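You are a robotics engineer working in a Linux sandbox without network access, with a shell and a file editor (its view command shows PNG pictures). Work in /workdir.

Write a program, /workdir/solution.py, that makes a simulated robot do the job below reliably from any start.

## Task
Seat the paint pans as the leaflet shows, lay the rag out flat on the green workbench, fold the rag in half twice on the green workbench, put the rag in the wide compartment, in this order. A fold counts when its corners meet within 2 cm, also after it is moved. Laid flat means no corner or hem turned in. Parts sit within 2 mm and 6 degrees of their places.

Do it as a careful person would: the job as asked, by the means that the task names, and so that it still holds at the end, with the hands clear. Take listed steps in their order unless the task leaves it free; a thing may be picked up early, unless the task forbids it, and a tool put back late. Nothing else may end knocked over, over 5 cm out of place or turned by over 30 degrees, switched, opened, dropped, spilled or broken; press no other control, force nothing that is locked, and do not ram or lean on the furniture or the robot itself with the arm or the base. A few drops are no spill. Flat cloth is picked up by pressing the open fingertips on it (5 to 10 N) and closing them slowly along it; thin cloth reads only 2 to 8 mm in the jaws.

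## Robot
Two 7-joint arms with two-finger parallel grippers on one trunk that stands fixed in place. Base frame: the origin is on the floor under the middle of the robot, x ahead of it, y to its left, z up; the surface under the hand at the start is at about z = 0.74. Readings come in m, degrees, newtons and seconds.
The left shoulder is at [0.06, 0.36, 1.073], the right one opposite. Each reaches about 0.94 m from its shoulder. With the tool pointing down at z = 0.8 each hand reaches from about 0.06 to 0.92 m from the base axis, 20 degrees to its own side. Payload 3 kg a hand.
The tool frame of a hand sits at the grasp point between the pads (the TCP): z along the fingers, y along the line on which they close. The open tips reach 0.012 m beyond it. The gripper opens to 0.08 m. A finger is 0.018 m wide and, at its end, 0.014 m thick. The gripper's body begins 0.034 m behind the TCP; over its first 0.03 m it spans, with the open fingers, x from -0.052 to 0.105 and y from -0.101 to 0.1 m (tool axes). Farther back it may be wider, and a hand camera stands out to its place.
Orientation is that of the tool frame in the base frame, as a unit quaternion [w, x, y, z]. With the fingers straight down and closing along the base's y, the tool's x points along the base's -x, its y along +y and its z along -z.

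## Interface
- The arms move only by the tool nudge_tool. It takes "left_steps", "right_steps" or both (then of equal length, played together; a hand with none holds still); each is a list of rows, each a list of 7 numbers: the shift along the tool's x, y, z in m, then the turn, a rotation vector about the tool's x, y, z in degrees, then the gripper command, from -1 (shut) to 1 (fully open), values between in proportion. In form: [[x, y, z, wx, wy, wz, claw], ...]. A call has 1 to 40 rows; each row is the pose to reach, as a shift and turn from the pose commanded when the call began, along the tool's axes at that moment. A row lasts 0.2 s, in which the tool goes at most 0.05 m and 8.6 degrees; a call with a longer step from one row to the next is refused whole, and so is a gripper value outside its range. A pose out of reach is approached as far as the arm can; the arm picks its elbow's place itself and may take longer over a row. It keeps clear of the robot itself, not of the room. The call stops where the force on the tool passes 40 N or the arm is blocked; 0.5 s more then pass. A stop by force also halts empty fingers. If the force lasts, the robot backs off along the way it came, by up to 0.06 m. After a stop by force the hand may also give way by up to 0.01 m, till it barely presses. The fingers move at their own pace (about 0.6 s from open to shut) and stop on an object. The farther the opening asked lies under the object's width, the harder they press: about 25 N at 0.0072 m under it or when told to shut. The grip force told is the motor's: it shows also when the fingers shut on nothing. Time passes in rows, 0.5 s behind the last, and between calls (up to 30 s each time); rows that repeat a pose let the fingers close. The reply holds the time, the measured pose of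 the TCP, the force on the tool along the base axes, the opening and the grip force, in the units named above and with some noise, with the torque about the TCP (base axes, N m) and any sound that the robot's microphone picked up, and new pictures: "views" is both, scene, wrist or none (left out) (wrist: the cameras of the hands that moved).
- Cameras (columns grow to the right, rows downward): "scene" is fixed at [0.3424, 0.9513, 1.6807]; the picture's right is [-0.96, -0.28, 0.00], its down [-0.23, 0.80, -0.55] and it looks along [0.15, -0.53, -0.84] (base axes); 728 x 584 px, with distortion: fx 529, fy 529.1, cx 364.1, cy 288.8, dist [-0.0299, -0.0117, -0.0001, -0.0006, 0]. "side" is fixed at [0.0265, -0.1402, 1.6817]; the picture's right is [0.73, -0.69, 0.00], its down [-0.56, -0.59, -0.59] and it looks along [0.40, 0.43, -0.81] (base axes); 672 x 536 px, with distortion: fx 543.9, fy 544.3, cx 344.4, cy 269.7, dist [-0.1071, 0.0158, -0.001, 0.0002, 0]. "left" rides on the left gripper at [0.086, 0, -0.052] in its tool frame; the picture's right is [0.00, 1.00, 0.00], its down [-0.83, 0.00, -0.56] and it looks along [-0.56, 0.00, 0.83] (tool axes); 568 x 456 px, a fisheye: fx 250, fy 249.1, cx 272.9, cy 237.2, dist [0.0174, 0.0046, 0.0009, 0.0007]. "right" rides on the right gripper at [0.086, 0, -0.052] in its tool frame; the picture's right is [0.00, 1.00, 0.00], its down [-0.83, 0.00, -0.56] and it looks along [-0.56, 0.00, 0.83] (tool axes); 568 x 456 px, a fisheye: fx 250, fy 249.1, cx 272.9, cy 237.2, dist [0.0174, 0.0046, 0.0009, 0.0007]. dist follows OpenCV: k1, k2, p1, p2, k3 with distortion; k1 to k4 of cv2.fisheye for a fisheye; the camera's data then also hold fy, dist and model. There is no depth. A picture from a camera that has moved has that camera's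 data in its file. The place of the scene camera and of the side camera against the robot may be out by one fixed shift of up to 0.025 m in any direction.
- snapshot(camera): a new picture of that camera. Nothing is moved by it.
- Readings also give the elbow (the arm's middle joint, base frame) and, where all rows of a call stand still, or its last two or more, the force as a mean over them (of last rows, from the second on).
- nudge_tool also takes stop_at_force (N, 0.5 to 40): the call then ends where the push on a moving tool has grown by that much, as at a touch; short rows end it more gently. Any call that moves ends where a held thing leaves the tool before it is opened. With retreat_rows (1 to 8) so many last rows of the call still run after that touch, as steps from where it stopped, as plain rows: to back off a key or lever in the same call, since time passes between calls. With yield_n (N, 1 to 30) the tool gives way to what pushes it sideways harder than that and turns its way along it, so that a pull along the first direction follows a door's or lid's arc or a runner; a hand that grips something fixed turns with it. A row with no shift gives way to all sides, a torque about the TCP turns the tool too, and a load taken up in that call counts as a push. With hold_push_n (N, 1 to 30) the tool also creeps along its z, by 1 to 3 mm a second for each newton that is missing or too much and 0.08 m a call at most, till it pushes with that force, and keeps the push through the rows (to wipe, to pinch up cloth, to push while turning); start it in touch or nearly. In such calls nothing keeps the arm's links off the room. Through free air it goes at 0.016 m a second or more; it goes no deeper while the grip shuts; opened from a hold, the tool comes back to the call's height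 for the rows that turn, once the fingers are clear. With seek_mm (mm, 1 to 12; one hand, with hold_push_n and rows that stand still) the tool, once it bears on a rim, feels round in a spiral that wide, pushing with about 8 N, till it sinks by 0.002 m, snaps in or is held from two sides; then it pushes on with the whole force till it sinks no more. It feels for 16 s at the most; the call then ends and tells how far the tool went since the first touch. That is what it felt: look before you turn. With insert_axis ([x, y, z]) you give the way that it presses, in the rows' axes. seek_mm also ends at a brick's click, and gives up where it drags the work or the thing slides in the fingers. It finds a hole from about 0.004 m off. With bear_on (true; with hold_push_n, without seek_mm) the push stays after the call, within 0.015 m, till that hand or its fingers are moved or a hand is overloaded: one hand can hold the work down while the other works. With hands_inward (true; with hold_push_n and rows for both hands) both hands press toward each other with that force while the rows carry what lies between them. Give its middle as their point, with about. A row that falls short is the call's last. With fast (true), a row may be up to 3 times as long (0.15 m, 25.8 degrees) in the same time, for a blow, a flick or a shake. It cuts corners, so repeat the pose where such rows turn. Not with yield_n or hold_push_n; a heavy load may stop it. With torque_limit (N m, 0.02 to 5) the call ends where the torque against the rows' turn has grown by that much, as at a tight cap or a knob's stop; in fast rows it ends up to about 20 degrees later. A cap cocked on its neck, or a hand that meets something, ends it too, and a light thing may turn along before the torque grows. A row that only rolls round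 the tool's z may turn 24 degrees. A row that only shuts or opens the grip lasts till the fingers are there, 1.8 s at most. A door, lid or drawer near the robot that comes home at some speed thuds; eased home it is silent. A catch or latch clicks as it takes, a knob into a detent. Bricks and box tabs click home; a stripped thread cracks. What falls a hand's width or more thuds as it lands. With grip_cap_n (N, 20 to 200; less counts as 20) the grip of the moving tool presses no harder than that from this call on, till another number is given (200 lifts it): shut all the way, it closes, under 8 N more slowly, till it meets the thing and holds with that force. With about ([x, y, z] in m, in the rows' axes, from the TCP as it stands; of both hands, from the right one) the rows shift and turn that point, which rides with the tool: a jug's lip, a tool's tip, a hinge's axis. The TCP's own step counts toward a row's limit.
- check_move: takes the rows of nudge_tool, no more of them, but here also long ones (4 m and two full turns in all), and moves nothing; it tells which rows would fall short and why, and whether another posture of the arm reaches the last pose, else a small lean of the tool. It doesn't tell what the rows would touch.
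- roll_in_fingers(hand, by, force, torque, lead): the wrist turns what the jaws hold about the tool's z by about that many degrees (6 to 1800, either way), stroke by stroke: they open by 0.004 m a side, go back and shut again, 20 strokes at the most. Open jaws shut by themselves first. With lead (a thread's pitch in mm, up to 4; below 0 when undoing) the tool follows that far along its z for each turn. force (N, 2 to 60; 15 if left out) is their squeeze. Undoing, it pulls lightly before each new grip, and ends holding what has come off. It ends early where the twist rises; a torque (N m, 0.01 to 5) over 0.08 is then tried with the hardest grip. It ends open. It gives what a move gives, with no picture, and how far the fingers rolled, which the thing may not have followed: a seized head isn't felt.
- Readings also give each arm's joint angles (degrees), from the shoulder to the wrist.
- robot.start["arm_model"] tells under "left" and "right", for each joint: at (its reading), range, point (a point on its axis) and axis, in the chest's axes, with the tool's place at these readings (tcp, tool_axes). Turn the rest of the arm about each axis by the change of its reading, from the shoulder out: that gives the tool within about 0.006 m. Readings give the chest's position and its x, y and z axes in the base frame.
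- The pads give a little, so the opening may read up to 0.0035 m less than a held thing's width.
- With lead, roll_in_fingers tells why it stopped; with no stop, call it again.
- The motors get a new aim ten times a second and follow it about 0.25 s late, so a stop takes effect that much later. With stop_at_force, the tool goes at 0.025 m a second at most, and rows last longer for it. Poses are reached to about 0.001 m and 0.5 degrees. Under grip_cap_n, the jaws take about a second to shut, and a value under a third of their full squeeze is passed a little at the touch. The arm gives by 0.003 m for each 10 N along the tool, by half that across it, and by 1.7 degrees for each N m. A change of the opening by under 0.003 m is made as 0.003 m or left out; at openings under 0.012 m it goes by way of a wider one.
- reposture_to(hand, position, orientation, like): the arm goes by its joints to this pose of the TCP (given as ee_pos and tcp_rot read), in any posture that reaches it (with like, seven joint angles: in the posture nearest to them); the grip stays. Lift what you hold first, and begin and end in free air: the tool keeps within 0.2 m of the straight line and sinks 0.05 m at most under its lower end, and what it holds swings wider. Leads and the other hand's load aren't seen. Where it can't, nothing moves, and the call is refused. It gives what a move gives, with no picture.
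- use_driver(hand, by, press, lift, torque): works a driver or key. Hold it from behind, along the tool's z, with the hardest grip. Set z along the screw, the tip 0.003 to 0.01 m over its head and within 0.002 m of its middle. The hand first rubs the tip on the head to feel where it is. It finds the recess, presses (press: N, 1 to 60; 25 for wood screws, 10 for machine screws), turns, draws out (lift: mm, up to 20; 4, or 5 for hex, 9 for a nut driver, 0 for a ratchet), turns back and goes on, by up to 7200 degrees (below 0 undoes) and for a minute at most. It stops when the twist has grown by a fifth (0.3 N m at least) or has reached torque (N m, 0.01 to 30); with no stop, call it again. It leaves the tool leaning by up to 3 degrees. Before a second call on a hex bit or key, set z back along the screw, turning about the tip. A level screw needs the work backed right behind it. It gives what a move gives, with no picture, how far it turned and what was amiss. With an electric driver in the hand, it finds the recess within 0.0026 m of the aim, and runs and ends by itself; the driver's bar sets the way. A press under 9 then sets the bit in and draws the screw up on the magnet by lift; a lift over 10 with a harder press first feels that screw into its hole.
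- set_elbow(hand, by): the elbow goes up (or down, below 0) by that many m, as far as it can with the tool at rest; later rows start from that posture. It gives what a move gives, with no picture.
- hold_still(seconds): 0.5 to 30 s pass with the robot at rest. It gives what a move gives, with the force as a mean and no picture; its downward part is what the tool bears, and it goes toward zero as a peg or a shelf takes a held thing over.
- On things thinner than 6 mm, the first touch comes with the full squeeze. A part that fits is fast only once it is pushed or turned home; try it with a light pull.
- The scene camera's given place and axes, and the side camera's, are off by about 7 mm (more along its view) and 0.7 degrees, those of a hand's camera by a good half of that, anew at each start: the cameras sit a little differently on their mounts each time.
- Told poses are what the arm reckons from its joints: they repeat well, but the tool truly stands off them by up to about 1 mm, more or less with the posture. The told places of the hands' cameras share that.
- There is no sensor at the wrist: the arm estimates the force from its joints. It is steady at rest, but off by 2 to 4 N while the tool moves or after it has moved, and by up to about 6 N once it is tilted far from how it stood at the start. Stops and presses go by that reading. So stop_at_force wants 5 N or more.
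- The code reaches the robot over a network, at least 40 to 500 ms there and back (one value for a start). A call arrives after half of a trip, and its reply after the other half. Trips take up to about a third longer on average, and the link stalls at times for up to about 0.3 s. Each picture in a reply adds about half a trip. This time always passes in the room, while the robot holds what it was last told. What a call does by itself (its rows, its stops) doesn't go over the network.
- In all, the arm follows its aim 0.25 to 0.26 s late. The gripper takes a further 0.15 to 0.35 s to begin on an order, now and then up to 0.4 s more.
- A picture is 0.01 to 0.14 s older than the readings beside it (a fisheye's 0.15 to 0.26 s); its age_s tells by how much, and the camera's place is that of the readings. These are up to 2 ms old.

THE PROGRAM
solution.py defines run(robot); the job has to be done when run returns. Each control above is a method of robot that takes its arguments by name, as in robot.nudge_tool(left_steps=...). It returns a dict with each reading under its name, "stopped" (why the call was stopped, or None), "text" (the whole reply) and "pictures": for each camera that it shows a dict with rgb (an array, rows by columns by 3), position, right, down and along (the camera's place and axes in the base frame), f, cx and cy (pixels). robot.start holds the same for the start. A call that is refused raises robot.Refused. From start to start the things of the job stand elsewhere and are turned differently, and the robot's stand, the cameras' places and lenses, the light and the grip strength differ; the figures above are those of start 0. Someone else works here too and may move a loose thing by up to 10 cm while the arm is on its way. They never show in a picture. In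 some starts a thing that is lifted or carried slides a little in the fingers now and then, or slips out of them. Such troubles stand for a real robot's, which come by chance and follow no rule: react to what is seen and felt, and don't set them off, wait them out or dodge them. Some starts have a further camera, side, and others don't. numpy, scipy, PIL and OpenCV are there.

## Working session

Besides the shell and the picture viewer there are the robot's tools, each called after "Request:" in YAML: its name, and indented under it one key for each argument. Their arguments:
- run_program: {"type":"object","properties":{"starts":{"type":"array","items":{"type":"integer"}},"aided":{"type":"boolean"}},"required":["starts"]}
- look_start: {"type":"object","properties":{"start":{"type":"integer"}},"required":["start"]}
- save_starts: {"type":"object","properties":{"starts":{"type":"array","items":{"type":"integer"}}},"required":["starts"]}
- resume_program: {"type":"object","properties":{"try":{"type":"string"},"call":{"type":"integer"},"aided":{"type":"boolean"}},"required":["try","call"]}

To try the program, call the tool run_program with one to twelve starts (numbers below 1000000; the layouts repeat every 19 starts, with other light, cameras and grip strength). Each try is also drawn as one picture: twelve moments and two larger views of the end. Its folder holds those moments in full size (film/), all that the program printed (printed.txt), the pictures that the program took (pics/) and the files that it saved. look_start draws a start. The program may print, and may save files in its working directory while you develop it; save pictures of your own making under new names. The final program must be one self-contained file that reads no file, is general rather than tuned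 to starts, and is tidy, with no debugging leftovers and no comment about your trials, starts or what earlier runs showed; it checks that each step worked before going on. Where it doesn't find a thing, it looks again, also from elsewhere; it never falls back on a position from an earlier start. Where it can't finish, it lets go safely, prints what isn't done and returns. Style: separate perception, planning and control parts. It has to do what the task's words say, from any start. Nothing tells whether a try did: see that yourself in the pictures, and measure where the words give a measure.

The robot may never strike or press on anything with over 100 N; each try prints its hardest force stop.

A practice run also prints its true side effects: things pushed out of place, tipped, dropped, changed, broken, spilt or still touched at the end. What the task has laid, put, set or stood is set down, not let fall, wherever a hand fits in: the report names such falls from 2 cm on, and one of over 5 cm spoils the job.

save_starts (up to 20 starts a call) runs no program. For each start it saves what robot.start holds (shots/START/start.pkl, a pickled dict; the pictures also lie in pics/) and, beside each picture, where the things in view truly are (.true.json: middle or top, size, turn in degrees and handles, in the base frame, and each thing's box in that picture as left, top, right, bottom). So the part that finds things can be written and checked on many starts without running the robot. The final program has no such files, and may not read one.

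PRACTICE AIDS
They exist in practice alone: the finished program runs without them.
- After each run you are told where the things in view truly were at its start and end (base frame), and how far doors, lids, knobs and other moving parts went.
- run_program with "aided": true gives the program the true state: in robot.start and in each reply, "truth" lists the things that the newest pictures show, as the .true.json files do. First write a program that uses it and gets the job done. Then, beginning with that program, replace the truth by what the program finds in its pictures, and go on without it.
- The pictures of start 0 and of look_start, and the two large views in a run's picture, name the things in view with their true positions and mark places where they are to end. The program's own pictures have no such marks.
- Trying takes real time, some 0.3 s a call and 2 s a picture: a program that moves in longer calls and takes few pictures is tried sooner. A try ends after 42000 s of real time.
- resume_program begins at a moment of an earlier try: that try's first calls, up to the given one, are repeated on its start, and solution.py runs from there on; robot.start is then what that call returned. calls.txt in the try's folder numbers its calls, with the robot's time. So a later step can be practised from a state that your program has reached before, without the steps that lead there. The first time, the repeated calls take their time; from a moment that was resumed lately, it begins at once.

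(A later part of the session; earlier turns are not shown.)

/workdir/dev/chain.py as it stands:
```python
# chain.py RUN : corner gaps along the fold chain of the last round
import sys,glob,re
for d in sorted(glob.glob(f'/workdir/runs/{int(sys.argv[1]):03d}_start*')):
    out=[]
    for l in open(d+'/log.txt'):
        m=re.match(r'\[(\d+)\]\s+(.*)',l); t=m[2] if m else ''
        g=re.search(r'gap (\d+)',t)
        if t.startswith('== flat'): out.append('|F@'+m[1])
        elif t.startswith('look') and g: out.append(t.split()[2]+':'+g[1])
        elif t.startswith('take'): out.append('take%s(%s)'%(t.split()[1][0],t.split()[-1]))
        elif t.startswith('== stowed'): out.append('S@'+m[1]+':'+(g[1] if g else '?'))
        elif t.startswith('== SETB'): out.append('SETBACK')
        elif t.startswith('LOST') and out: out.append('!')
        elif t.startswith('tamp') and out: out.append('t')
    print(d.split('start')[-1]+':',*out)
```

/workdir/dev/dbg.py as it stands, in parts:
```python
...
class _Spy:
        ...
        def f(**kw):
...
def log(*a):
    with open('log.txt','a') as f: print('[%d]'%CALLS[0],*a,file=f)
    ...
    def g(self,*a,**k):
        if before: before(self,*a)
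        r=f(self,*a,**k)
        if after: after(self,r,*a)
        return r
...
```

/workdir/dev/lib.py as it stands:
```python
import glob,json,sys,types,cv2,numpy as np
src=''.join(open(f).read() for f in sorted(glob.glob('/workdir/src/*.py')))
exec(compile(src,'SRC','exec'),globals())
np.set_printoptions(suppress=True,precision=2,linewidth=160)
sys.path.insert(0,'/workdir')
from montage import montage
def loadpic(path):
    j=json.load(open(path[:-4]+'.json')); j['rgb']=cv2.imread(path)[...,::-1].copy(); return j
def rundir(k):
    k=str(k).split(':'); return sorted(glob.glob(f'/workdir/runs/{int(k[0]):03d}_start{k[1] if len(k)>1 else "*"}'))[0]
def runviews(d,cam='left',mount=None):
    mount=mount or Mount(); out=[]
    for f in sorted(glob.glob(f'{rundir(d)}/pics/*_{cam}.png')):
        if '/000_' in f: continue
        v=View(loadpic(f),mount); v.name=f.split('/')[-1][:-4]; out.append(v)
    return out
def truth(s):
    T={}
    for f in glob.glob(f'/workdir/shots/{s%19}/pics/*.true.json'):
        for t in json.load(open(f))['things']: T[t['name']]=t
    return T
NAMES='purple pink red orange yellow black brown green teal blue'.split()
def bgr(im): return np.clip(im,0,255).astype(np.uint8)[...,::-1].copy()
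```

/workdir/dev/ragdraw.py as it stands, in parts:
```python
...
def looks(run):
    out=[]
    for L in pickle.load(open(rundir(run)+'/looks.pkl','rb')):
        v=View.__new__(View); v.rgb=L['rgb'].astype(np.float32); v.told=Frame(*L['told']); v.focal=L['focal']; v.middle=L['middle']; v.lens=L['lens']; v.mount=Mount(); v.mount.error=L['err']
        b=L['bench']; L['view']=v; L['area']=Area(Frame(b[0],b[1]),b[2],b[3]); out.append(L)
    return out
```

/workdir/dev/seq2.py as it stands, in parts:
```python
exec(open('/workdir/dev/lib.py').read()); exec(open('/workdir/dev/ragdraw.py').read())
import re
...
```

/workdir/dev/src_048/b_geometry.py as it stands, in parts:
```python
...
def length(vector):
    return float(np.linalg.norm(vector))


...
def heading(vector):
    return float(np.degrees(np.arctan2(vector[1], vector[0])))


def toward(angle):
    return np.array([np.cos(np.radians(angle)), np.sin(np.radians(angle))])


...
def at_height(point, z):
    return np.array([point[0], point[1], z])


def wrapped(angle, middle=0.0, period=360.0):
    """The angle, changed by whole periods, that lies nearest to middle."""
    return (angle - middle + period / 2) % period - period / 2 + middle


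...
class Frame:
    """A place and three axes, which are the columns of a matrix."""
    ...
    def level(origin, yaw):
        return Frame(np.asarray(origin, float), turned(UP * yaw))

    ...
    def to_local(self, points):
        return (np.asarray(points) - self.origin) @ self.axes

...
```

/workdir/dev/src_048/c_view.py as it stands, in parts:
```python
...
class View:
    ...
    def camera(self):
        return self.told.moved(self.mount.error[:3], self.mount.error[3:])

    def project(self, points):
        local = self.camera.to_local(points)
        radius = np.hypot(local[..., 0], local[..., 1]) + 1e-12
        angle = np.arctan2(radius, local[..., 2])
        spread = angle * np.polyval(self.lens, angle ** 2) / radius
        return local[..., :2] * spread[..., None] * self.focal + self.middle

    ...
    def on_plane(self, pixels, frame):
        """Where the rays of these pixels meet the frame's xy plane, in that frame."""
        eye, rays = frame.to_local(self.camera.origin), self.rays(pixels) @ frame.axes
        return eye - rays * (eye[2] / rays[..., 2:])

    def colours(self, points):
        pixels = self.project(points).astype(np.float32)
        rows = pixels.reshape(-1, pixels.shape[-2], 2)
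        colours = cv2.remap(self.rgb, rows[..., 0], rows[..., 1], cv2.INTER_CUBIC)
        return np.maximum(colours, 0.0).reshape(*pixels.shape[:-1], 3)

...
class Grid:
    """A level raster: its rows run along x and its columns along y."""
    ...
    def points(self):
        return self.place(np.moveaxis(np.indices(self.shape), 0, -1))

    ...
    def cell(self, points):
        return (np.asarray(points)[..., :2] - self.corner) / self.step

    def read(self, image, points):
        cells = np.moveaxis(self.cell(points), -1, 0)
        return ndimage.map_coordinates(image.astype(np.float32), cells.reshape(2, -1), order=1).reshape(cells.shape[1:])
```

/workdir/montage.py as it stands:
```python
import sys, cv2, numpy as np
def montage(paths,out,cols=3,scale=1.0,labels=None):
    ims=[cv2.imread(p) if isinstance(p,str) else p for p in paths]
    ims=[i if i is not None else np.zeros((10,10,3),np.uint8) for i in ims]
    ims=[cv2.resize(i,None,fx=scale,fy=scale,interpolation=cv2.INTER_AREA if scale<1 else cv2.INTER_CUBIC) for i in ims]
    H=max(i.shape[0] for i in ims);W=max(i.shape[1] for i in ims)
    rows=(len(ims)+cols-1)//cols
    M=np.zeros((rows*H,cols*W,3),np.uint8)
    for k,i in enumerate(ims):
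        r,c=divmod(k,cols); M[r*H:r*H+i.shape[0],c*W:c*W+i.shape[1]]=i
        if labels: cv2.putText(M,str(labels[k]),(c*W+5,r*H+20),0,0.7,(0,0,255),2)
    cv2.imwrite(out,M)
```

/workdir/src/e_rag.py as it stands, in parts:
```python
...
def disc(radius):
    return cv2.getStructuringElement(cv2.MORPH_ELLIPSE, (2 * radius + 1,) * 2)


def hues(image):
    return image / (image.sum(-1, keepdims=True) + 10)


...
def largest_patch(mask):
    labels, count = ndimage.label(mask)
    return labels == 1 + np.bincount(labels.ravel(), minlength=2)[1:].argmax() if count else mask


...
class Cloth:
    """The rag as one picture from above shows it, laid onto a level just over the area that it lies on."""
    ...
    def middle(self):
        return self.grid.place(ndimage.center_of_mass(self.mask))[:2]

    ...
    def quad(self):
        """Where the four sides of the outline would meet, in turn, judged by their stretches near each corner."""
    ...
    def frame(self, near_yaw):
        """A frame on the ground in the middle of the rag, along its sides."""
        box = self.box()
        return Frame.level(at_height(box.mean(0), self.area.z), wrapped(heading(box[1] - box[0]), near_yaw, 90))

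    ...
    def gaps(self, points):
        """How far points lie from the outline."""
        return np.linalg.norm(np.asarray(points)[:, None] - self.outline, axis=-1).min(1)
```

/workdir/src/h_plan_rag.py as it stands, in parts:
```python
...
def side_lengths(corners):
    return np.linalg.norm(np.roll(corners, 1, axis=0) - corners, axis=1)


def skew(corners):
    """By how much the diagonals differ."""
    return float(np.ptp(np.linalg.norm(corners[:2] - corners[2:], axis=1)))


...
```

View /workdir/v/a.png

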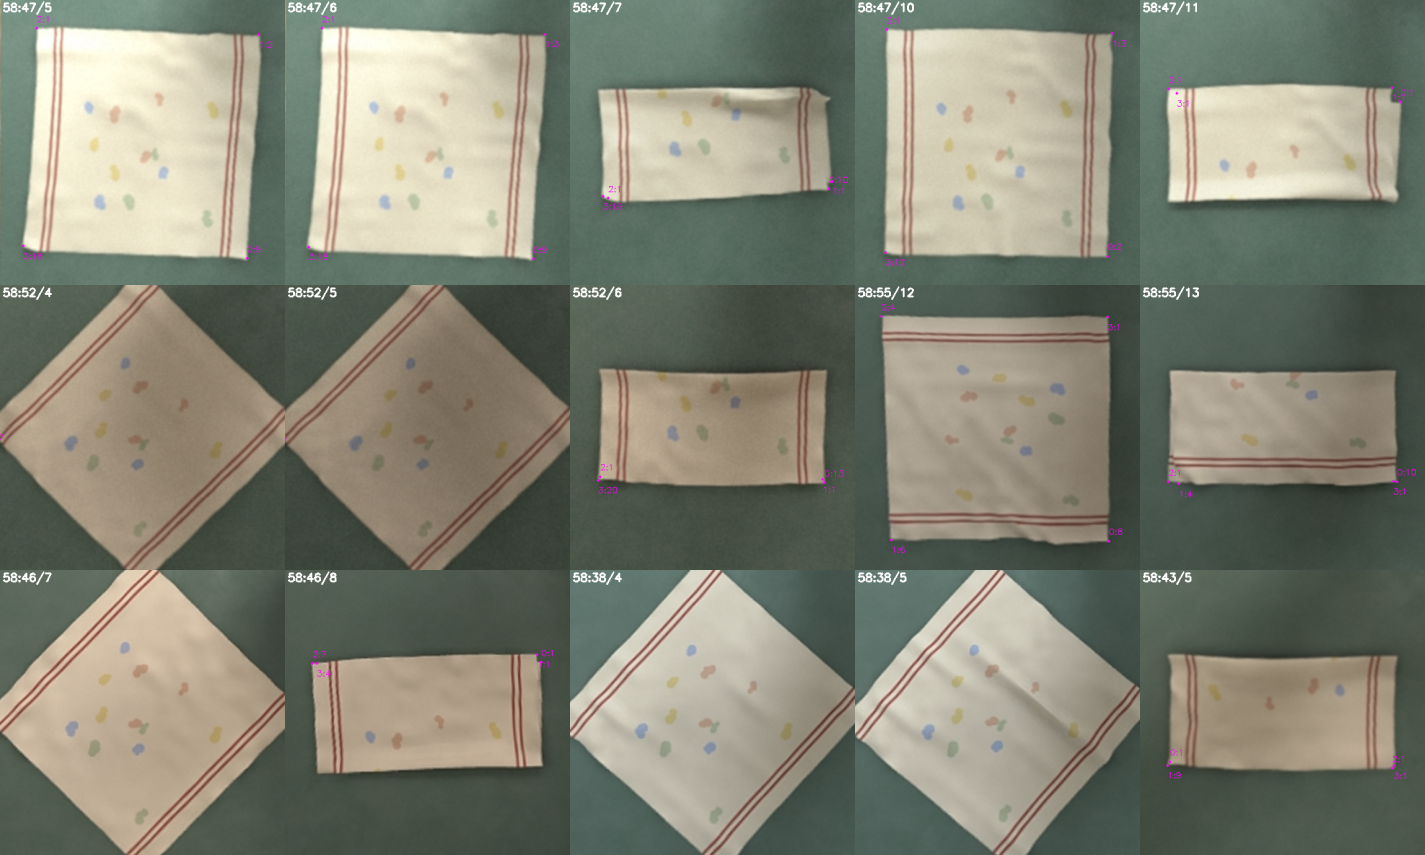

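```bash
cd /workdir && cat > closeups.py <<'E'
# closeups.py cols scale which RUN:START ... : crops of close-up pictures round the true corners
exec(open('/workdir/dev/lib.py').read()); exec(open('/workdir/dev/ragdraw.py').read())
ims=[]
for r in sys.argv[4:]:
    Ls=[L for L in looks(r) if L['tag']=='close'][-2:]
    for k in map(int,sys.argv[3]):
        L=Ls[k]; v=L['view']; T=L['truth'][0]; c=v.project(T.mean(0)).astype(int); h=75
        im=cv2.resize(bgr(v.rgb)[max(0,c[1]-h):c[1]+h,max(0,c[0]-h):c[0]+h],None,fx=3,fy=3,interpolation=cv2.INTER_CUBIC)
        for t in T: cv2.circle(im,tuple(((v.project(t)-[max(0,c[0]-h),max(0,c[1]-h)]+.5)*3).astype(int)),2,(255,0,255),-1)
        gap=max(length(T[i]-T[j]) for i in range(4) for j in range(i)); cv2.putText(im,'%s gap %.0f'%(r,gap*1e3),(4,22),0,.8,(255,255,255),2); ims.append(im)
montage(ims,'v/a.png',int(sys.argv[1]),float(sys.argv[2]))
E
python closeups.py 6 0.55 01 58:{38,41,43,45,46,47,50,51,52,54,55,56}
```

```text
(no output)
```

View /workdir/v/a.png

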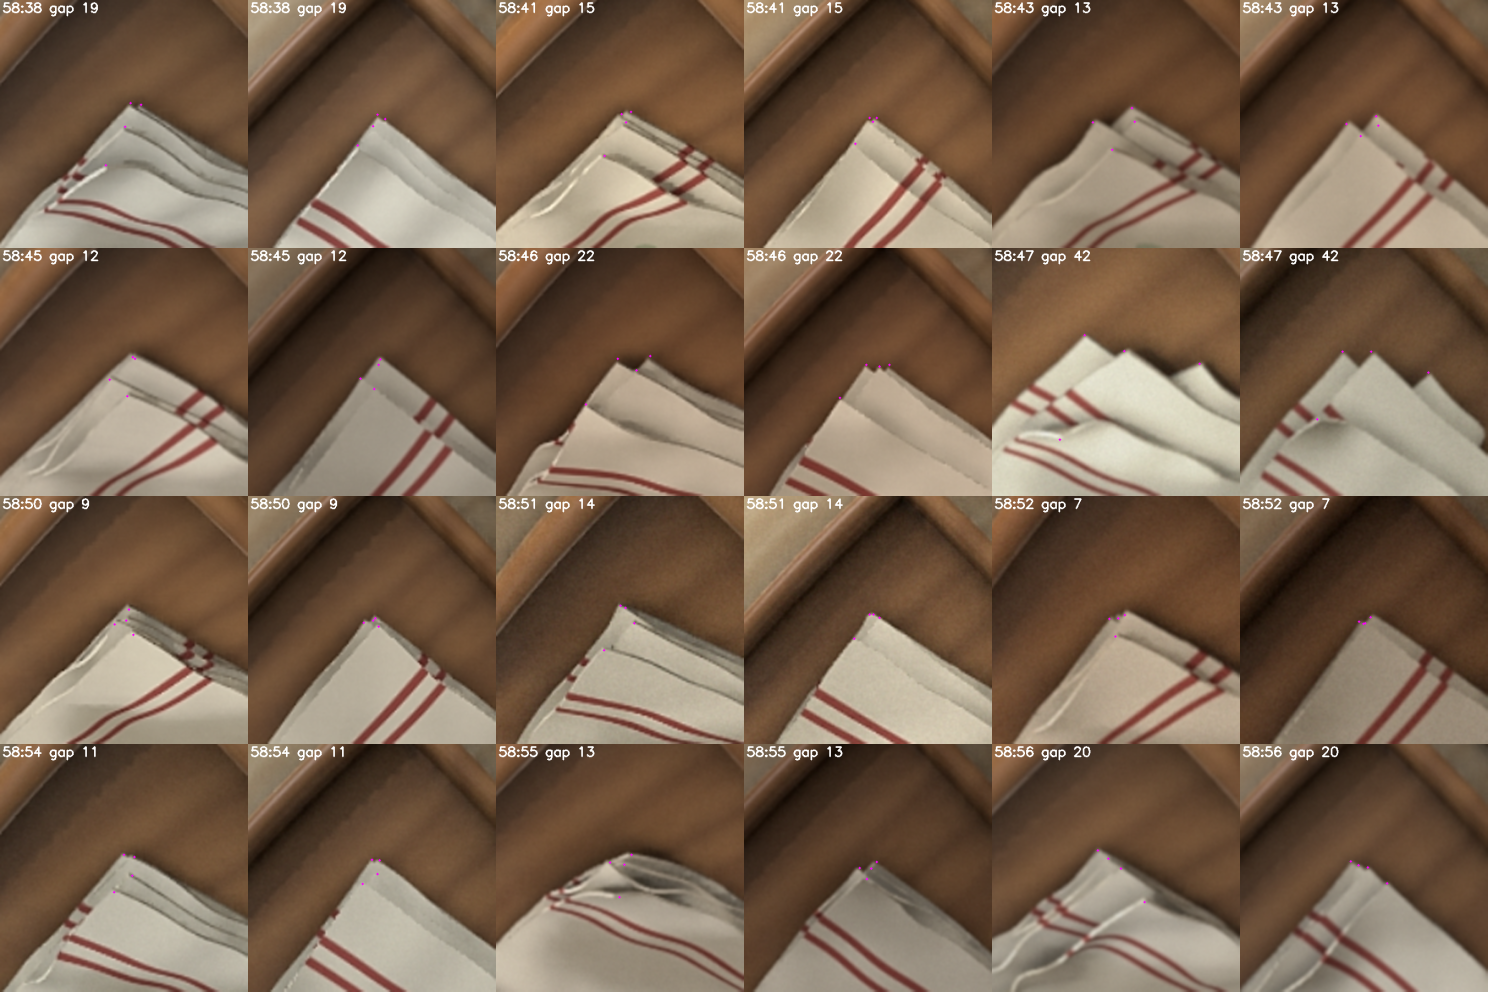

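```bash
cd /workdir && cat > dev/layers.py <<'E'
# layers.py RUN... : offsets of the 4 layers (bottom..top) from the bottom one, u = fold-2 direction, v = fold-1 direction (both toward the open side)
exec(open('/workdir/dev/lib.py').read()); exec(open('/workdir/dev/ragdraw.py').read())
acc={}
for run in sys.argv[1:]:
  for d in sorted(glob.glob(f'/workdir/runs/{int(run):03d}_start*')):
    s=d.split('start')[-1]; Ls=looks(f'{run}:{s}')
    k2=[i for i,L in enumerate(Ls) if L['layers']==2 and Ls[i-1]['layers']==1]
    if not k2: continue
    k=k2[-1]; F=Ls[k-1]['truth'][0]; S=Ls[k]['truth'][0]; c=Cloth(Ls[k]['view'],Ls[k]['area'],2)
    way=1 if S[:,0].mean()<c.middle[0] else -1
    order=np.argsort(S[:,1]); R,Lf=order[:2],order[2:]
    ax=toward(wrapped(heading(F[Lf].mean(0)-F[R].mean(0))-90))*way
    B=lambda p: p[np.argsort(-F[p,:2]@ax)]
    (bl,tl),(br,tr)=B(Lf),B(R); idx=[bl,tl,tr,br]
    row=f'{s} way{way:+d} strip(v,u): L %3.0f %3.0f R %3.0f %3.0f'%(-way*(S[tl]-S[bl])[0]*1e3,(S[tl]-S[bl])[1]*1e3,-way*(S[tr]-S[br])[0]*1e3,-(S[tr]-S[br])[1]*1e3)
    acc.setdefault('strip',[]).append([-way*(S[tl]-S[bl])[0],-way*(S[tr]-S[br])[0]])
    P=[L for L in Ls[k:] if L['layers']==4]
    for name,L in (('pad',P[1] if len(P)>1 else None),('stow',P[-1] if P and 'stow' in P[-1]['tag'] else None)):
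        if L is None: continue
        T=L['truth'][0][idx]; D=T[1:]-T[0]
        uv=np.array([[0,1,0],[-way,0,0],[0,0,1]]) if name=='pad' or way==1 else np.array([[-1,0,0],[0,1,0],[0,0,1]])
        D=D@uv.T; acc.setdefault((name,way),[]).append(D)
        row+=f' | {name} '+' '.join('%3.0f,%3.0f,%2.0f;'%tuple(x*1e3) for x in D)
    print(row)
for k,v in acc.items(): print(k,np.round(np.median(v,0)*1e3).tolist())
E
python dev/layers.py 58
```

```text
38 way+1 strip(v,u): L   4  -2 R   5   1 | pad  -1,  3, 2;  -2,  2, 4;  -7, -3,12; | stow  -1,  3, 1;  -5,  1, 6; -13,  0,14;
41 way+1 strip(v,u): L   3   1 R   4  -0 | pad   1,  2, 2;   3, -1, 2;  -3, -5,10; | stow  -2,  2, 1;  -2,  0, 3; -12, -1, 9;
43 way-1 strip(v,u): L   3  -2 R   4  -0 | pad  -1,  3, 1;   9, -6, 1;   4, -9, 8; | stow  -3, -2, 2;   6,-10, 3;  -1, -9,10;
45 way-1 strip(v,u): L   3  -2 R   2   1 | pad  -1,  3, 3;  -1, -4, 3;  -6, -5, 7; | stow   1,  2, 3;   1, -8, 4;  -5, -7, 7;
46 way+1 strip(v,u): L  11  -6 R  -0   5 | pad  -5, 10, 0;  -1,  5, 3; -15,  8, 4; | stow  -6,  6, 1;  -3,  2, 5; -21,  4, 6;
47 way+1 strip(v,u): L  20 -13 R   6  11 | pad -11, 22, 0;   3, 13, 5; -21,  6,18; | stow -16, 26,-3;  -9, 19, 3; -36, 16,14;
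50 way-1 strip(v,u): L   2   3 R   3  -1 | pad   2,  2, 3;   7, -1, 4;   3,  1, 6; | stow   0, -1, 4;   2, -4, 5;  -3, -1, 8;
51 way+1 strip(v,u): L   5  -3 R   5  -1 | pad  -2,  6, 0;   0,  4, 4;  -5,  2, 6; | stow   1, -1, 1;   2, -4, 6; -10, -3, 9;
52 way+1 strip(v,u): L   5   2 R   1  -5 | pad   1,  5, 2;  11, -5, 0;   9, -6, 5; | stow  -1,  2, 1;   3,  0, 1;   0,  0, 7;
54 way+1 strip(v,u): L   4   4 R  -0  -1 | pad   3,  3, 2;   3, -2, 3;  -1, -3, 6; | stow   2, -2, 1;  -2, -5, 3;  -8, -4, 6;
55 way-1 strip(v,u): L  -1   1 R   2 -16 | pad  -1,  0, 2;   5, -5, 1;   7, -6,14; | stow   0, -3, 2;   3, -6, 1;  -1, -6,12;
56 way-1 strip(v,u): L   3  -4 R   4   3 | pad  -3,  3, 1;  -2,  6, 3; -15,  8,10; | stow  -3,  1, 2;  -6,  3, 5; -14,  4,13;
strip [4.0, 4.0]
('pad', 1) [[-1.0, 5.0, 2.0], [3.0, 2.0, 3.0], [-5.0, -3.0, 6.0]]
('stow', 1) [[-1.0, 2.0, 1.0], [-2.0, 0.0, 3.0], [-12.0, 0.0, 9.0]]
('pad', -1) [[-1.0, 3.0, 2.0], [5.0, -4.0, 3.0], [3.0, -5.0, 8.0]]
('stow', -1) [[0.0, -1.0, 2.0], [2.0, -6.0, 4.0], [-3.0, -6.0, 10.0]]
```

```bash
cd /workdir && cat > dev/strips.py <<'E'
exec(open('/workdir/dev/lib.py').read()); exec(open('/workdir/dev/ragdraw.py').read())
import re
rows=[]
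for run in sys.argv[1:]:
  for d in sorted(glob.glob(f'/workdir/runs/{int(run):03d}_start*')):
    s=d.split('start')[-1]; Ls=looks(f'{run}:{s}'); log=open(d+'/log.txt').read().split('\n')
    for k in [i for i,L in enumerate(Ls) if L['layers']==2 and Ls[i-1]['layers']==1]:
        S=Ls[k]['truth'][0]; c=Cloth(Ls[k]['view'],Ls[k]['area'],2)
        if c.outline is None: continue
        o=np.argsort(S[:,1]); D=[S[o[0]]-S[o[1]],S[o[2]]-S[o[3]]]; h=max(length(x[:2]) for x in D); z=max(abs(x[2]) for x in D)
        q=c.quad(); f=c.frame(0); loc=f.to_local(np.c_[q,[0]*4])[:,:2]; way=1 if S[:,0].mean()<c.middle[0] else -1
        op=loc[:,0]*way<0; W=[re.findall(r' w(\S+)',l) for l in log if 'pinch' in l and Ls[k-1]['call']<int(l[1:l.index(']')])<Ls[k]['call']]
        sl=np.sort(side_lengths(q))
        rows.append((h,'%s:%s/%d h %2.0f z %2.0f  open %3.0f fold %3.0f short %3.0f %3.0f skew %2.0f tips %s size %.3f w %s'%(run,s,k,h*1e3,z*1e3,np.ptp(loc[op,1])*1e3,np.ptp(loc[~op,1])*1e3,sl[0]*1e3,sl[1]*1e3,skew(q)*1e3,np.round(c.gaps(q)[op]*1e3).astype(int),c.size/.315**2,' '.join(W[-1]) if W else '')))
for h,r in sorted(rows): print(r)
E
python dev/strips.py 48 58
```

```text
58:45/6 h  4 z  3  open 317 fold 318 short 156 157 skew  5 tips [2 1] size 0.507 w 2.2 2.8
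58:50/6 h  4 z  7  open 318 fold 315 short 156 160 skew  0 tips [1 3] size 0.505 w 2.9 3.1
58:41/7 h  4 z  2  open 314 fold 316 short 156 157 skew  6 tips [2 0] size 0.507 w 2.7 2.7
58:43/5 h  4 z  8  open 315 fold 315 short 154 156 skew  1 tips [0 3] size 0.498 w 2.4 2.8
58:56/7 h  5 z  5  open 316 fold 316 short 155 160 skew  0 tips [3 3] size 0.509 w 2.6 3.0
48:5/5 h  5 z  1  open 316 fold 318 short 152 157 skew  1 tips [3 2] size 0.497 w 3.3 3.1
58:38/7 h  5 z  3  open 316 fold 315 short 157 159 skew  0 tips [1 3] size 0.503 w 3.1 3.5
58:52/15 h  5 z  8  open 314 fold 315 short 157 159 skew  2 tips [4 1] size 0.509 w 2.8 3.4
58:54/5 h  6 z  3  open 318 fold 316 short 153 157 skew  2 tips [3 2] size 0.499 w 2.9 2.9
58:51/5 h  6 z  1  open 315 fold 315 short 155 156 skew  0 tips [2 4] size 0.498 w 3.0 2.3
58:52/6 h  6 z 19  open 315 fold 313 short 153 158 skew  4 tips [1 0] size 0.499 w 3.1 3.1
48:0/4 h  6 z  5  open 315 fold 318 short 157 157 skew  0 tips [3 4] size 0.508 w 2.4 2.4
48:32/6 h  6 z  1  open 319 fold 318 short 156 156 skew  2 tips [5 2] size 0.503 w 2.9 2.9
48:3/22 h  7 z  4  open 317 fold 318 short 158 158 skew  1 tips [3 1] size 0.510 w 3.0 3.0
48:3/3 h  7 z 16  open 310 fold 312 short 154 157 skew  2 tips [0 1] size 0.494 w 2.7 3.0
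48:14/11 h  7 z  4  open 316 fold 318 short 156 156 skew  2 tips [4 5] size 0.506 w 2.8 3.1
48:26/7 h  8 z  3  open 314 fold 316 short 158 158 skew  3 tips [2 0] size 0.508 w 2.6 2.6
48:8/6 h  9 z  2  open 313 fold 320 short 158 160 skew  3 tips [1 1] size 0.512 w 3.5 2.6
48:9/11 h 10 z  4  open 320 fold 316 short 154 155 skew  7 tips [ 4 10] size 0.500 w 2.9 2.9
58:46/8 h 13 z  3  open 319 fold 312 short 154 157 skew  1 tips [4 2] size 0.506 w 2.8 3.3
58:47/7 h 13 z 18  open 319 fold 315 short 138 157 skew  7 tips [6 5] size 0.488 w 2.6 5.0
48:12/22 h 14 z 13  open 318 fold 315 short 152 160 skew  5 tips [2 5] size 0.493 w 2.7 2.7
58:55/13 h 16 z  9  open 319 fold 312 short 156 156 skew  2 tips [2 2] size 0.502 w 3.0 3.0
48:17/9 h 18 z  2  open 313 fold 311 short 155 156 skew  1 tips [6 3] size 0.498 w 2.9 3.2
48:0/28 h 21 z 10  open 319 fold 315 short 156 158 skew  4 tips [1 2] size 0.508 w 3.2 2.4
58:47/11 h 24 z  0  open 323 fold 315 short 152 156 skew  0 tips [8 4] size 0.514 w 3.3 4.3
48:8/23 h 24 z  7  open 314 fold 313 short 158 160 skew  4 tips [2 5] size 0.508 w 2.9 2.9
48:8/58 h 25 z  9  open 319 fold 316 short 156 159 skew  1 tips [4 3] size 0.508 w 3.2 2.9
48:8/37 h 26 z  9  open 325 fold 311 short 159 159 skew 12 tips [ 4 10] size 0.510 w 2.6 3.2
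```

```bash
cd /workdir && cat > dev/fold1.py <<'E'
exec(open('/workdir/dev/lib.py').read()); exec(open('/workdir/dev/ragdraw.py').read())
import re
for run in sys.argv[1:]:
  for d in sorted(glob.glob(f'/workdir/runs/{int(run):03d}_start*')):
    s=d.split('start')[-1]; Ls=looks(f'{run}:{s}'); log=open(d+'/log.txt').read().split('\n')
    for k in [i for i,L in enumerate(Ls) if L['layers']==2 and Ls[i-1]['layers']==1]:
        F=Ls[k-1]['truth'][0]; S=Ls[k]['truth'][0]; c=Cloth(Ls[k]['view'],Ls[k]['area'],2); P=Ls[k-1]['pinch']
        way=1 if S[:,0].mean()<c.middle[0] else -1
        order=np.argsort(S[:,1]); R,Lf=order[:2],order[2:]
        ang=wrapped(heading(F[Lf].mean(0)-F[R].mean(0))-90); ax=toward(ang)*way
        W=[re.findall(r' w(\S+)',l) for l in log if 'pinch' in l and Ls[k-1]['call']<int(l[1:l.index(']')])<Ls[k]['call']][-1]
        row='%s:%s/%-2d w%+d a%4.0f'%(run,s,k,way,ang)
        for pair,p,w,sg in ((Lf,P[0],W[0],1),(R,P[1],W[1],-1)):
            b,t=pair[np.argsort(-F[pair,:2]@ax)]
            row+=' | pred %3.0f got %3.0f out %3.0f  len %3.0f zb %2.0f zt %2.0f w %s'%(2*(p[:2]-F[pair,:2].mean(0))@ax*1e3,-way*(S[t]-S[b])[0]*1e3,sg*(S[t]-S[b])[1]*1e3,length(F[b]-F[t])*1e3,(F[b,2]-.74)*1e3,(F[t,2]-.74)*1e3,w)
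        print(row)
E
python dev/fold1.py 48 58
```

```text
48:0/4  w-1 a  -1 | pred   1 got   5 out  -3  len 311 zb  1 zt  1 w 2.4 | pred  -6 got   6 out   2  len 308 zb  7 zt  6 w 2.4
48:0/28 w+1 a -45 | pred  -3 got   6 out  -4  len 312 zb  5 zt  7 w 3.2 | pred   2 got  19 out   9  len 315 zb  1 zt  1 w 2.4
48:12/22 w+1 a  -4 | pred   1 got  -8 out -12  len 301 zb  1 zt 14 w 2.7 | pred  -4 got   2 out   1  len 312 zb  1 zt  1 w 2.7
48:14/11 w-1 a -43 | pred  -3 got   4 out  -4  len 306 zb 11 zt  1 w 2.8 | pred  -3 got   2 out  -7  len 309 zb  1 zt  1 w 3.1
48:17/9  w-1 a  -3 | pred  -3 got   2 out  -2  len 310 zb  3 zt  1 w 2.9 | pred   0 got  -3 out -18  len 311 zb  1 zt  1 w 3.2
48:26/7  w+1 a -44 | pred   3 got   8 out  -1  len 315 zb  4 zt  1 w 2.6 | pred   6 got   5 out   2  len 314 zb  1 zt  1 w 2.6
48:3/3  w+1 a  -1 | pred  -5 got  -2 out  -7  len 307 zb  1 zt 16 w 2.7 | pred   3 got   3 out  -1  len 314 zb  1 zt  3 w 3.0
48:3/22 w+1 a -44 | pred   1 got   7 out   1  len 312 zb  1 zt  1 w 3.0 | pred   1 got   5 out   1  len 313 zb  1 zt  3 w 3.0
48:32/6  w+1 a  45 | pred   7 got   4 out   3  len 311 zb  1 zt  1 w 2.9 | pred   2 got   6 out  -2  len 313 zb  1 zt  1 w 2.9
48:5/5  w+1 a   0 | pred   5 got   5 out  -1  len 311 zb  2 zt  1 w 3.3 | pred   1 got   5 out   1  len 314 zb  1 zt  1 w 3.1
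48:8/6  w+1 a -45 | pred  -2 got   5 out   4  len 315 zb  1 zt  1 w 3.5 | pred   1 got   9 out  -1  len 311 zb  2 zt  1 w 2.6
48:8/23 w-1 a  45 | pred   1 got   4 out  -7  len 315 zb  2 zt  6 w 2.9 | pred   8 got  18 out  16  len 308 zb 16 zt  1 w 2.9
48:8/37 w+1 a  -0 | pred   0 got  -0 out   8  len 307 zb 11 zt  8 w 2.6 | pred   7 got  22 out -13  len 308 zb  4 zt  9 w 3.2
48:8/58 w+1 a -44 | pred  -5 got   5 out  -4  len 315 zb  5 zt 10 w 3.2 | pred   5 got  17 out  19  len 310 zb 13 zt  1 w 2.9
48:9/11 w-1 a  44 | pred  -0 got  -9 out   5  len 311 zb  1 zt  1 w 2.9 | pred   0 got   5 out  -4  len 313 zb  1 zt  1 w 2.9
58:38/7  w+1 a -41 | pred  -5 got   4 out  -2  len 310 zb  1 zt  2 w 3.1 | pred  -2 got   5 out   1  len 311 zb  8 zt  1 w 3.5
58:41/7  w+1 a  -1 | pred   0 got   3 out   1  len 306 zb  1 zt  1 w 2.7 | pred  -1 got   4 out  -0  len 314 zb  1 zt  1 w 2.7
58:43/5  w-1 a   1 | pred  -2 got   3 out  -2  len 314 zb  1 zt  1 w 2.4 | pred  -2 got   4 out  -0  len 311 zb  1 zt  6 w 2.8
58:45/6  w-1 a   1 | pred   1 got   3 out  -2  len 312 zb  1 zt  3 w 2.2 | pred  -6 got   2 out   1  len 314 zb  2 zt  3 w 2.8
58:46/8  w+1 a -44 | pred  -3 got  11 out  -6  len 315 zb  3 zt  1 w 2.8 | pred  -1 got  -0 out   5  len 310 zb  1 zt  1 w 3.3
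58:47/7  w-1 a  -3 | pred  -9 got  10 out  -8  len 313 zb  3 zt  9 w 2.6 | pred -15 got  -5 out  -0  len 302 zb  1 zt 18 w 5.0
58:47/11 w+1 a  -1 | pred   1 got  20 out -13  len 312 zb  2 zt  3 w 3.3 | pred   5 got   6 out  11  len 309 zb 12 zt  1 w 4.3
58:50/6  w-1 a   1 | pred -11 got   2 out   3  len 316 zb  4 zt  3 w 2.9 | pred  -5 got   3 out  -1  len 314 zb  1 zt  6 w 3.1
58:51/5  w+1 a   1 | pred  -6 got   5 out  -3  len 313 zb  1 zt  1 w 3.0 | pred  -6 got   5 out  -1  len 313 zb  1 zt  1 w 2.3
58:52/6  w-1 a -44 | pred  -5 got   2 out  -2  len 313 zb  2 zt  8 w 3.1 | pred  -2 got   2 out  -6  len 304 zb  1 zt 14 w 3.1
58:52/15 w+1 a   1 | pred   1 got   5 out   2  len 315 zb  2 zt  2 w 2.8 | pred  -7 got   1 out  -5  len 311 zb  1 zt  7 w 3.4
58:54/5  w+1 a   1 | pred  -4 got   4 out   4  len 315 zb  1 zt  1 w 2.9 | pred -10 got  -0 out  -1  len 312 zb  1 zt  2 w 2.9
58:55/13 w-1 a  -0 | pred  -5 got  -1 out   1  len 312 zb  1 zt  8 w 3.0 | pred  -5 got   2 out -16  len 311 zb  4 zt  6 w 3.0
58:56/7  w-1 a  44 | pred  -5 got   3 out  -4  len 313 zb  4 zt  1 w 2.6 | pred  -8 got   4 out   3  len 315 zb  3 zt  1 w 3.0
```

```bash
cd /workdir && cat > /tmp/edges.py <<'E'
exec(open('/workdir/dev/lib.py').read()); exec(open('/workdir/dev/ragdraw.py').read())
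ims=[]
for s in (38,41,43,45,46,47,50,51,52,54,55,56):
    Ls=[L for L in looks(f'58:{s}') if L['tag']=='close'][-2:]
    for L in Ls:
        v=L['view']; T=L['truth'][0]; g=Grid(T.mean(0)+[.022,-.022,0],.04,.759,.0004); im=v.colours(g.points())
        lum=np.log(im.sum(-1)+20); gx=ndimage.gaussian_filter(lum,2.2,order=(1,0)); gy=ndimage.gaussian_filter(lum,2.2,order=(0,1))
        out=np.clip(128+np.stack([gx,(gx-gy)*.5,-gy],-1)*9000,0,255).astype(np.uint8)
        for t in T:
            q=v.on_plane(v.project(t),Frame.level([0,0,g.z],0)); cv2.circle(out,tuple(int(x) for x in g.cell(q)[::-1]),2,(0,0,255),-1)
        cv2.putText(out,str(s),(4,14),0,.5,(0,0,0),1); ims.append(out)
montage(ims,'v/a.png',6,1.15)
E
python /tmp/edges.py
```

```text
(no output)
```

View /workdir/v/a.png

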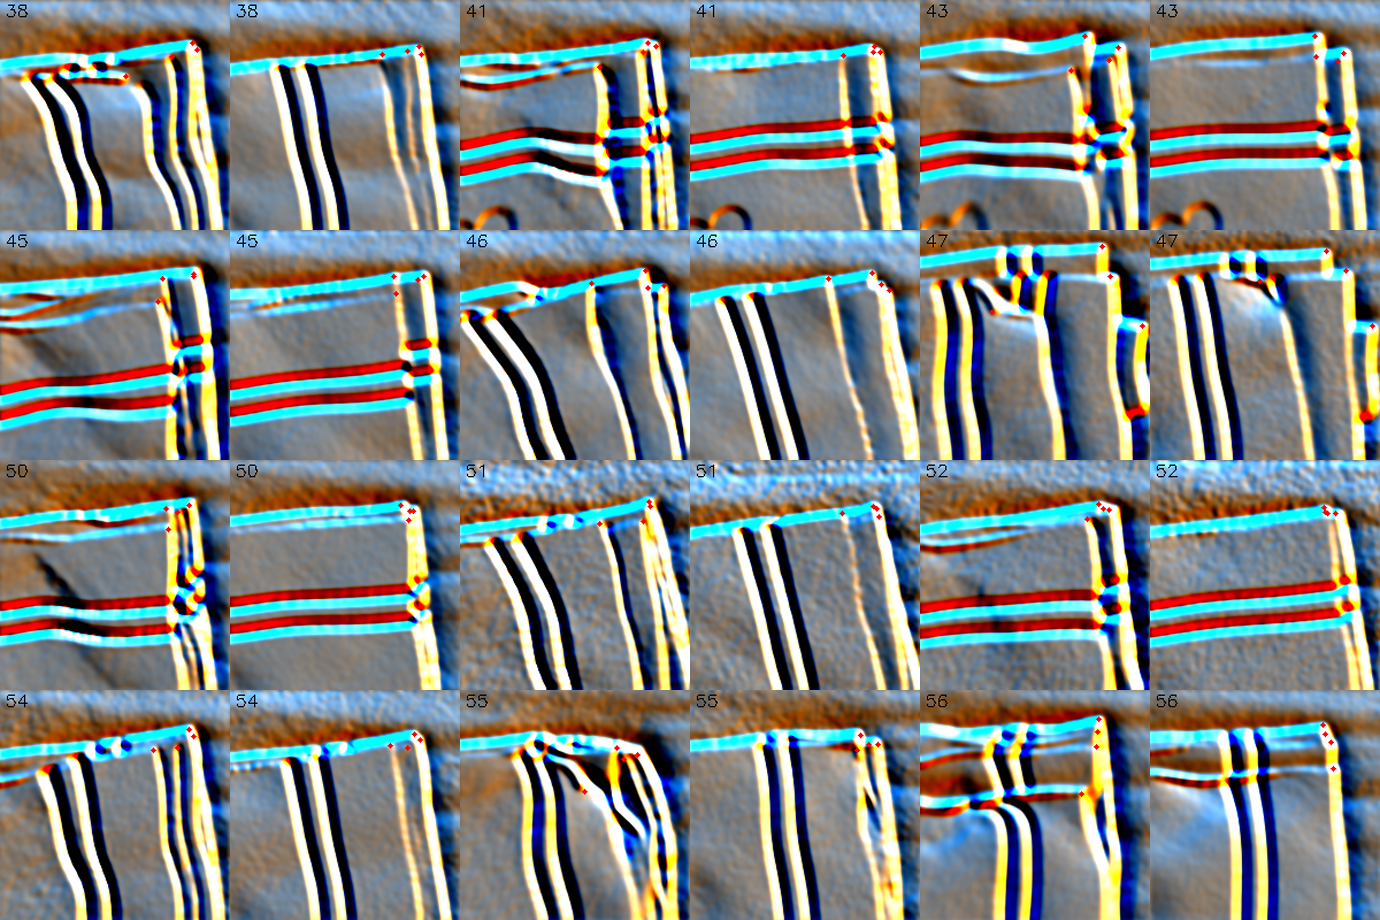

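```bash
cd /workdir && cat > src/f_tips.py <<'E'


class Tips:
    """The corner of the folded rag where its four tips meet, as one close picture shows it on the ground."""

    STEP = 0.0004

    def __init__(self, view, corner, inward):
        grid = Grid(corner[:2] + 0.035 * inward, 0.06, corner[2], self.STEP)
        points = grid.points()
        image = cv2.GaussianBlur(view.colours(points), (0, 0), 1.5)
        depth = (points[..., :2] - corner[:2]) @ inward
        inner = np.linalg.norm(points[..., :2] - corner[:2] - 0.065 * inward, axis=-1) < 0.012
        plain = np.linalg.norm(hues(image) - np.median(hues(image)[inner], axis=0), axis=-1) < 0.03
        bright = image[..., 0] > 0.62 * np.median(image[inner, 0])
        cloth = cv2.morphologyEx((plain & bright).astype(np.uint8), cv2.MORPH_OPEN, disc(2))
        cloth = ndimage.binary_fill_holes(largest_patch(cv2.morphologyEx(cloth, cv2.MORPH_CLOSE, disc(8)) > 0))
        marks = cv2.dilate(cv2.morphologyEx((cloth & ~plain).astype(np.uint8), cv2.MORPH_OPEN, disc(2)), disc(6)) > 0
        top = self._top_layer(cloth & (marks | ~self._edges(image)), inner)
        self.slant = (corner - view.camera.origin)[:2] @ inward / (view.camera.origin - corner)[2]
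        self.top = points[top][depth[top].argmin(), :2] if top.any() else corner[:2] + 0.05 * inward
        outline = points[cloth][:, :2]
        self.lower = np.array([outline[(outline @ toward(heading(inward) + turn)).argmin()] for turn in (0, -22, 22)])
        self.dbg = (grid, image, cloth, marks, self._edges(image), top)

    @staticmethod
    def _edges(image):
        """The thin lines along which the brightness steps."""
        level = np.log(image.sum(-1) + 20)
        fine, coarse = (np.array([ndimage.gaussian_filter(level, spread, order=order) for order in ((1, 0), (0, 1))]) for spread in (1.7, 6.0))
        return np.linalg.norm(fine - coarse, axis=0) > EDGE_T

    @staticmethod
    def _top_layer(free, inner):
        """The stretch of cloth about the inner part that no edge crosses."""
        labels = ndimage.label(ndimage.distance_transform_edt(np.pad(free, 1, "edge"))[1:-1, 1:-1] > 26)[0]
        core = labels == 1 + np.bincount(labels[inner], minlength=2)[1:].argmax()
        return ndimage.binary_dilation(ndimage.distance_transform_edt(~core) < 26, iterations=20, mask=free)


EDGE_T = 0.003


def tip_gap(steep, slanted, inward):
    """How far the tips lie apart, from a steep and a slanted look at them."""
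    rise = ((slanted.top - slanted.lower[0]) - (steep.top - steep.lower[0])) @ inward / (slanted.slant - steep.slant)
    tips = np.array([at_height(steep.top, max(rise, 0.0)), *(at_height(tip, 0.0) for tip in steep.lower)])
    return float(np.linalg.norm(tips[:, None] - tips, axis=-1).max())
E
cat > dev/tips_test.py <<'E'
exec(open('/workdir/dev/lib.py').read()); exec(open('/workdir/dev/ragdraw.py').read())
ims=[]
for s in (38,41,43,45,46,47,50,51,52,54,55,56):
    Ls=[L for L in looks(f'58:{s}') if L['tag']=='close'][-2:]; T=Ls[0]['truth'][0]; inward=toward(-45)
    corner=at_height(T[(T[:,:2]@inward).argmin()]+[.002,.001,0],.757); ts=[Tips(L['view'],corner,inward) for L in Ls]
    gap=max(length(T[i]-T[j]) for i in range(4) for j in range(i)); print(s,'true %.0f est %.0f'%(gap*1e3,tip_gap(ts[1],ts[0],inward)*1e3),'slant %.2f %.2f'%(ts[0].slant,ts[1].slant))
    for t,L in zip(ts,Ls):
        g,im,cloth,marks,edges,top=t.dbg; out=bgr(im); out[edges&cloth&~marks]=(255,0,0); out[top]=out[top]*.6+np.array([0,100,0]); out[~cloth]//=3
        P=lambda q: tuple(int(x) for x in g.cell(q)[::-1])
        for p in T: cv2.circle(out,P(L['view'].on_plane(L['view'].project(p),Frame.level([0,0,g.z],0))),2,(255,0,255),-1)
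        for p in (t.top,*t.lower): cv2.circle(out,P(p),5,(0,255,255),1)
        cv2.putText(out,str(s),(4,14),0,.5,(255,255,255),1); ims.append(out)
montage(ims,'v/a.png',6,.78)
E
python dev/tips_test.py
```

```text
38 true 19 est 57 slant 0.83 -0.02
41 true 15 est 49 slant 0.95 0.05
43 true 13 est 52 slant 0.90 0.02
45 true 12 est 52 slant 0.89 0.01
46 true 22 est 66 slant 0.80 -0.03
47 true 42 est 89 slant 0.86 0.00
50 true 9 est 51 slant 0.95 0.04
51 true 14 est 82 slant 0.82 -0.01
52 true 7 est 45 slant 0.87 0.01
54 true 11 est 75 slant 0.86 0.01
55 true 13 est 47 slant 1.01 0.08
56 true 20 est 49 slant 0.98 0.04
```

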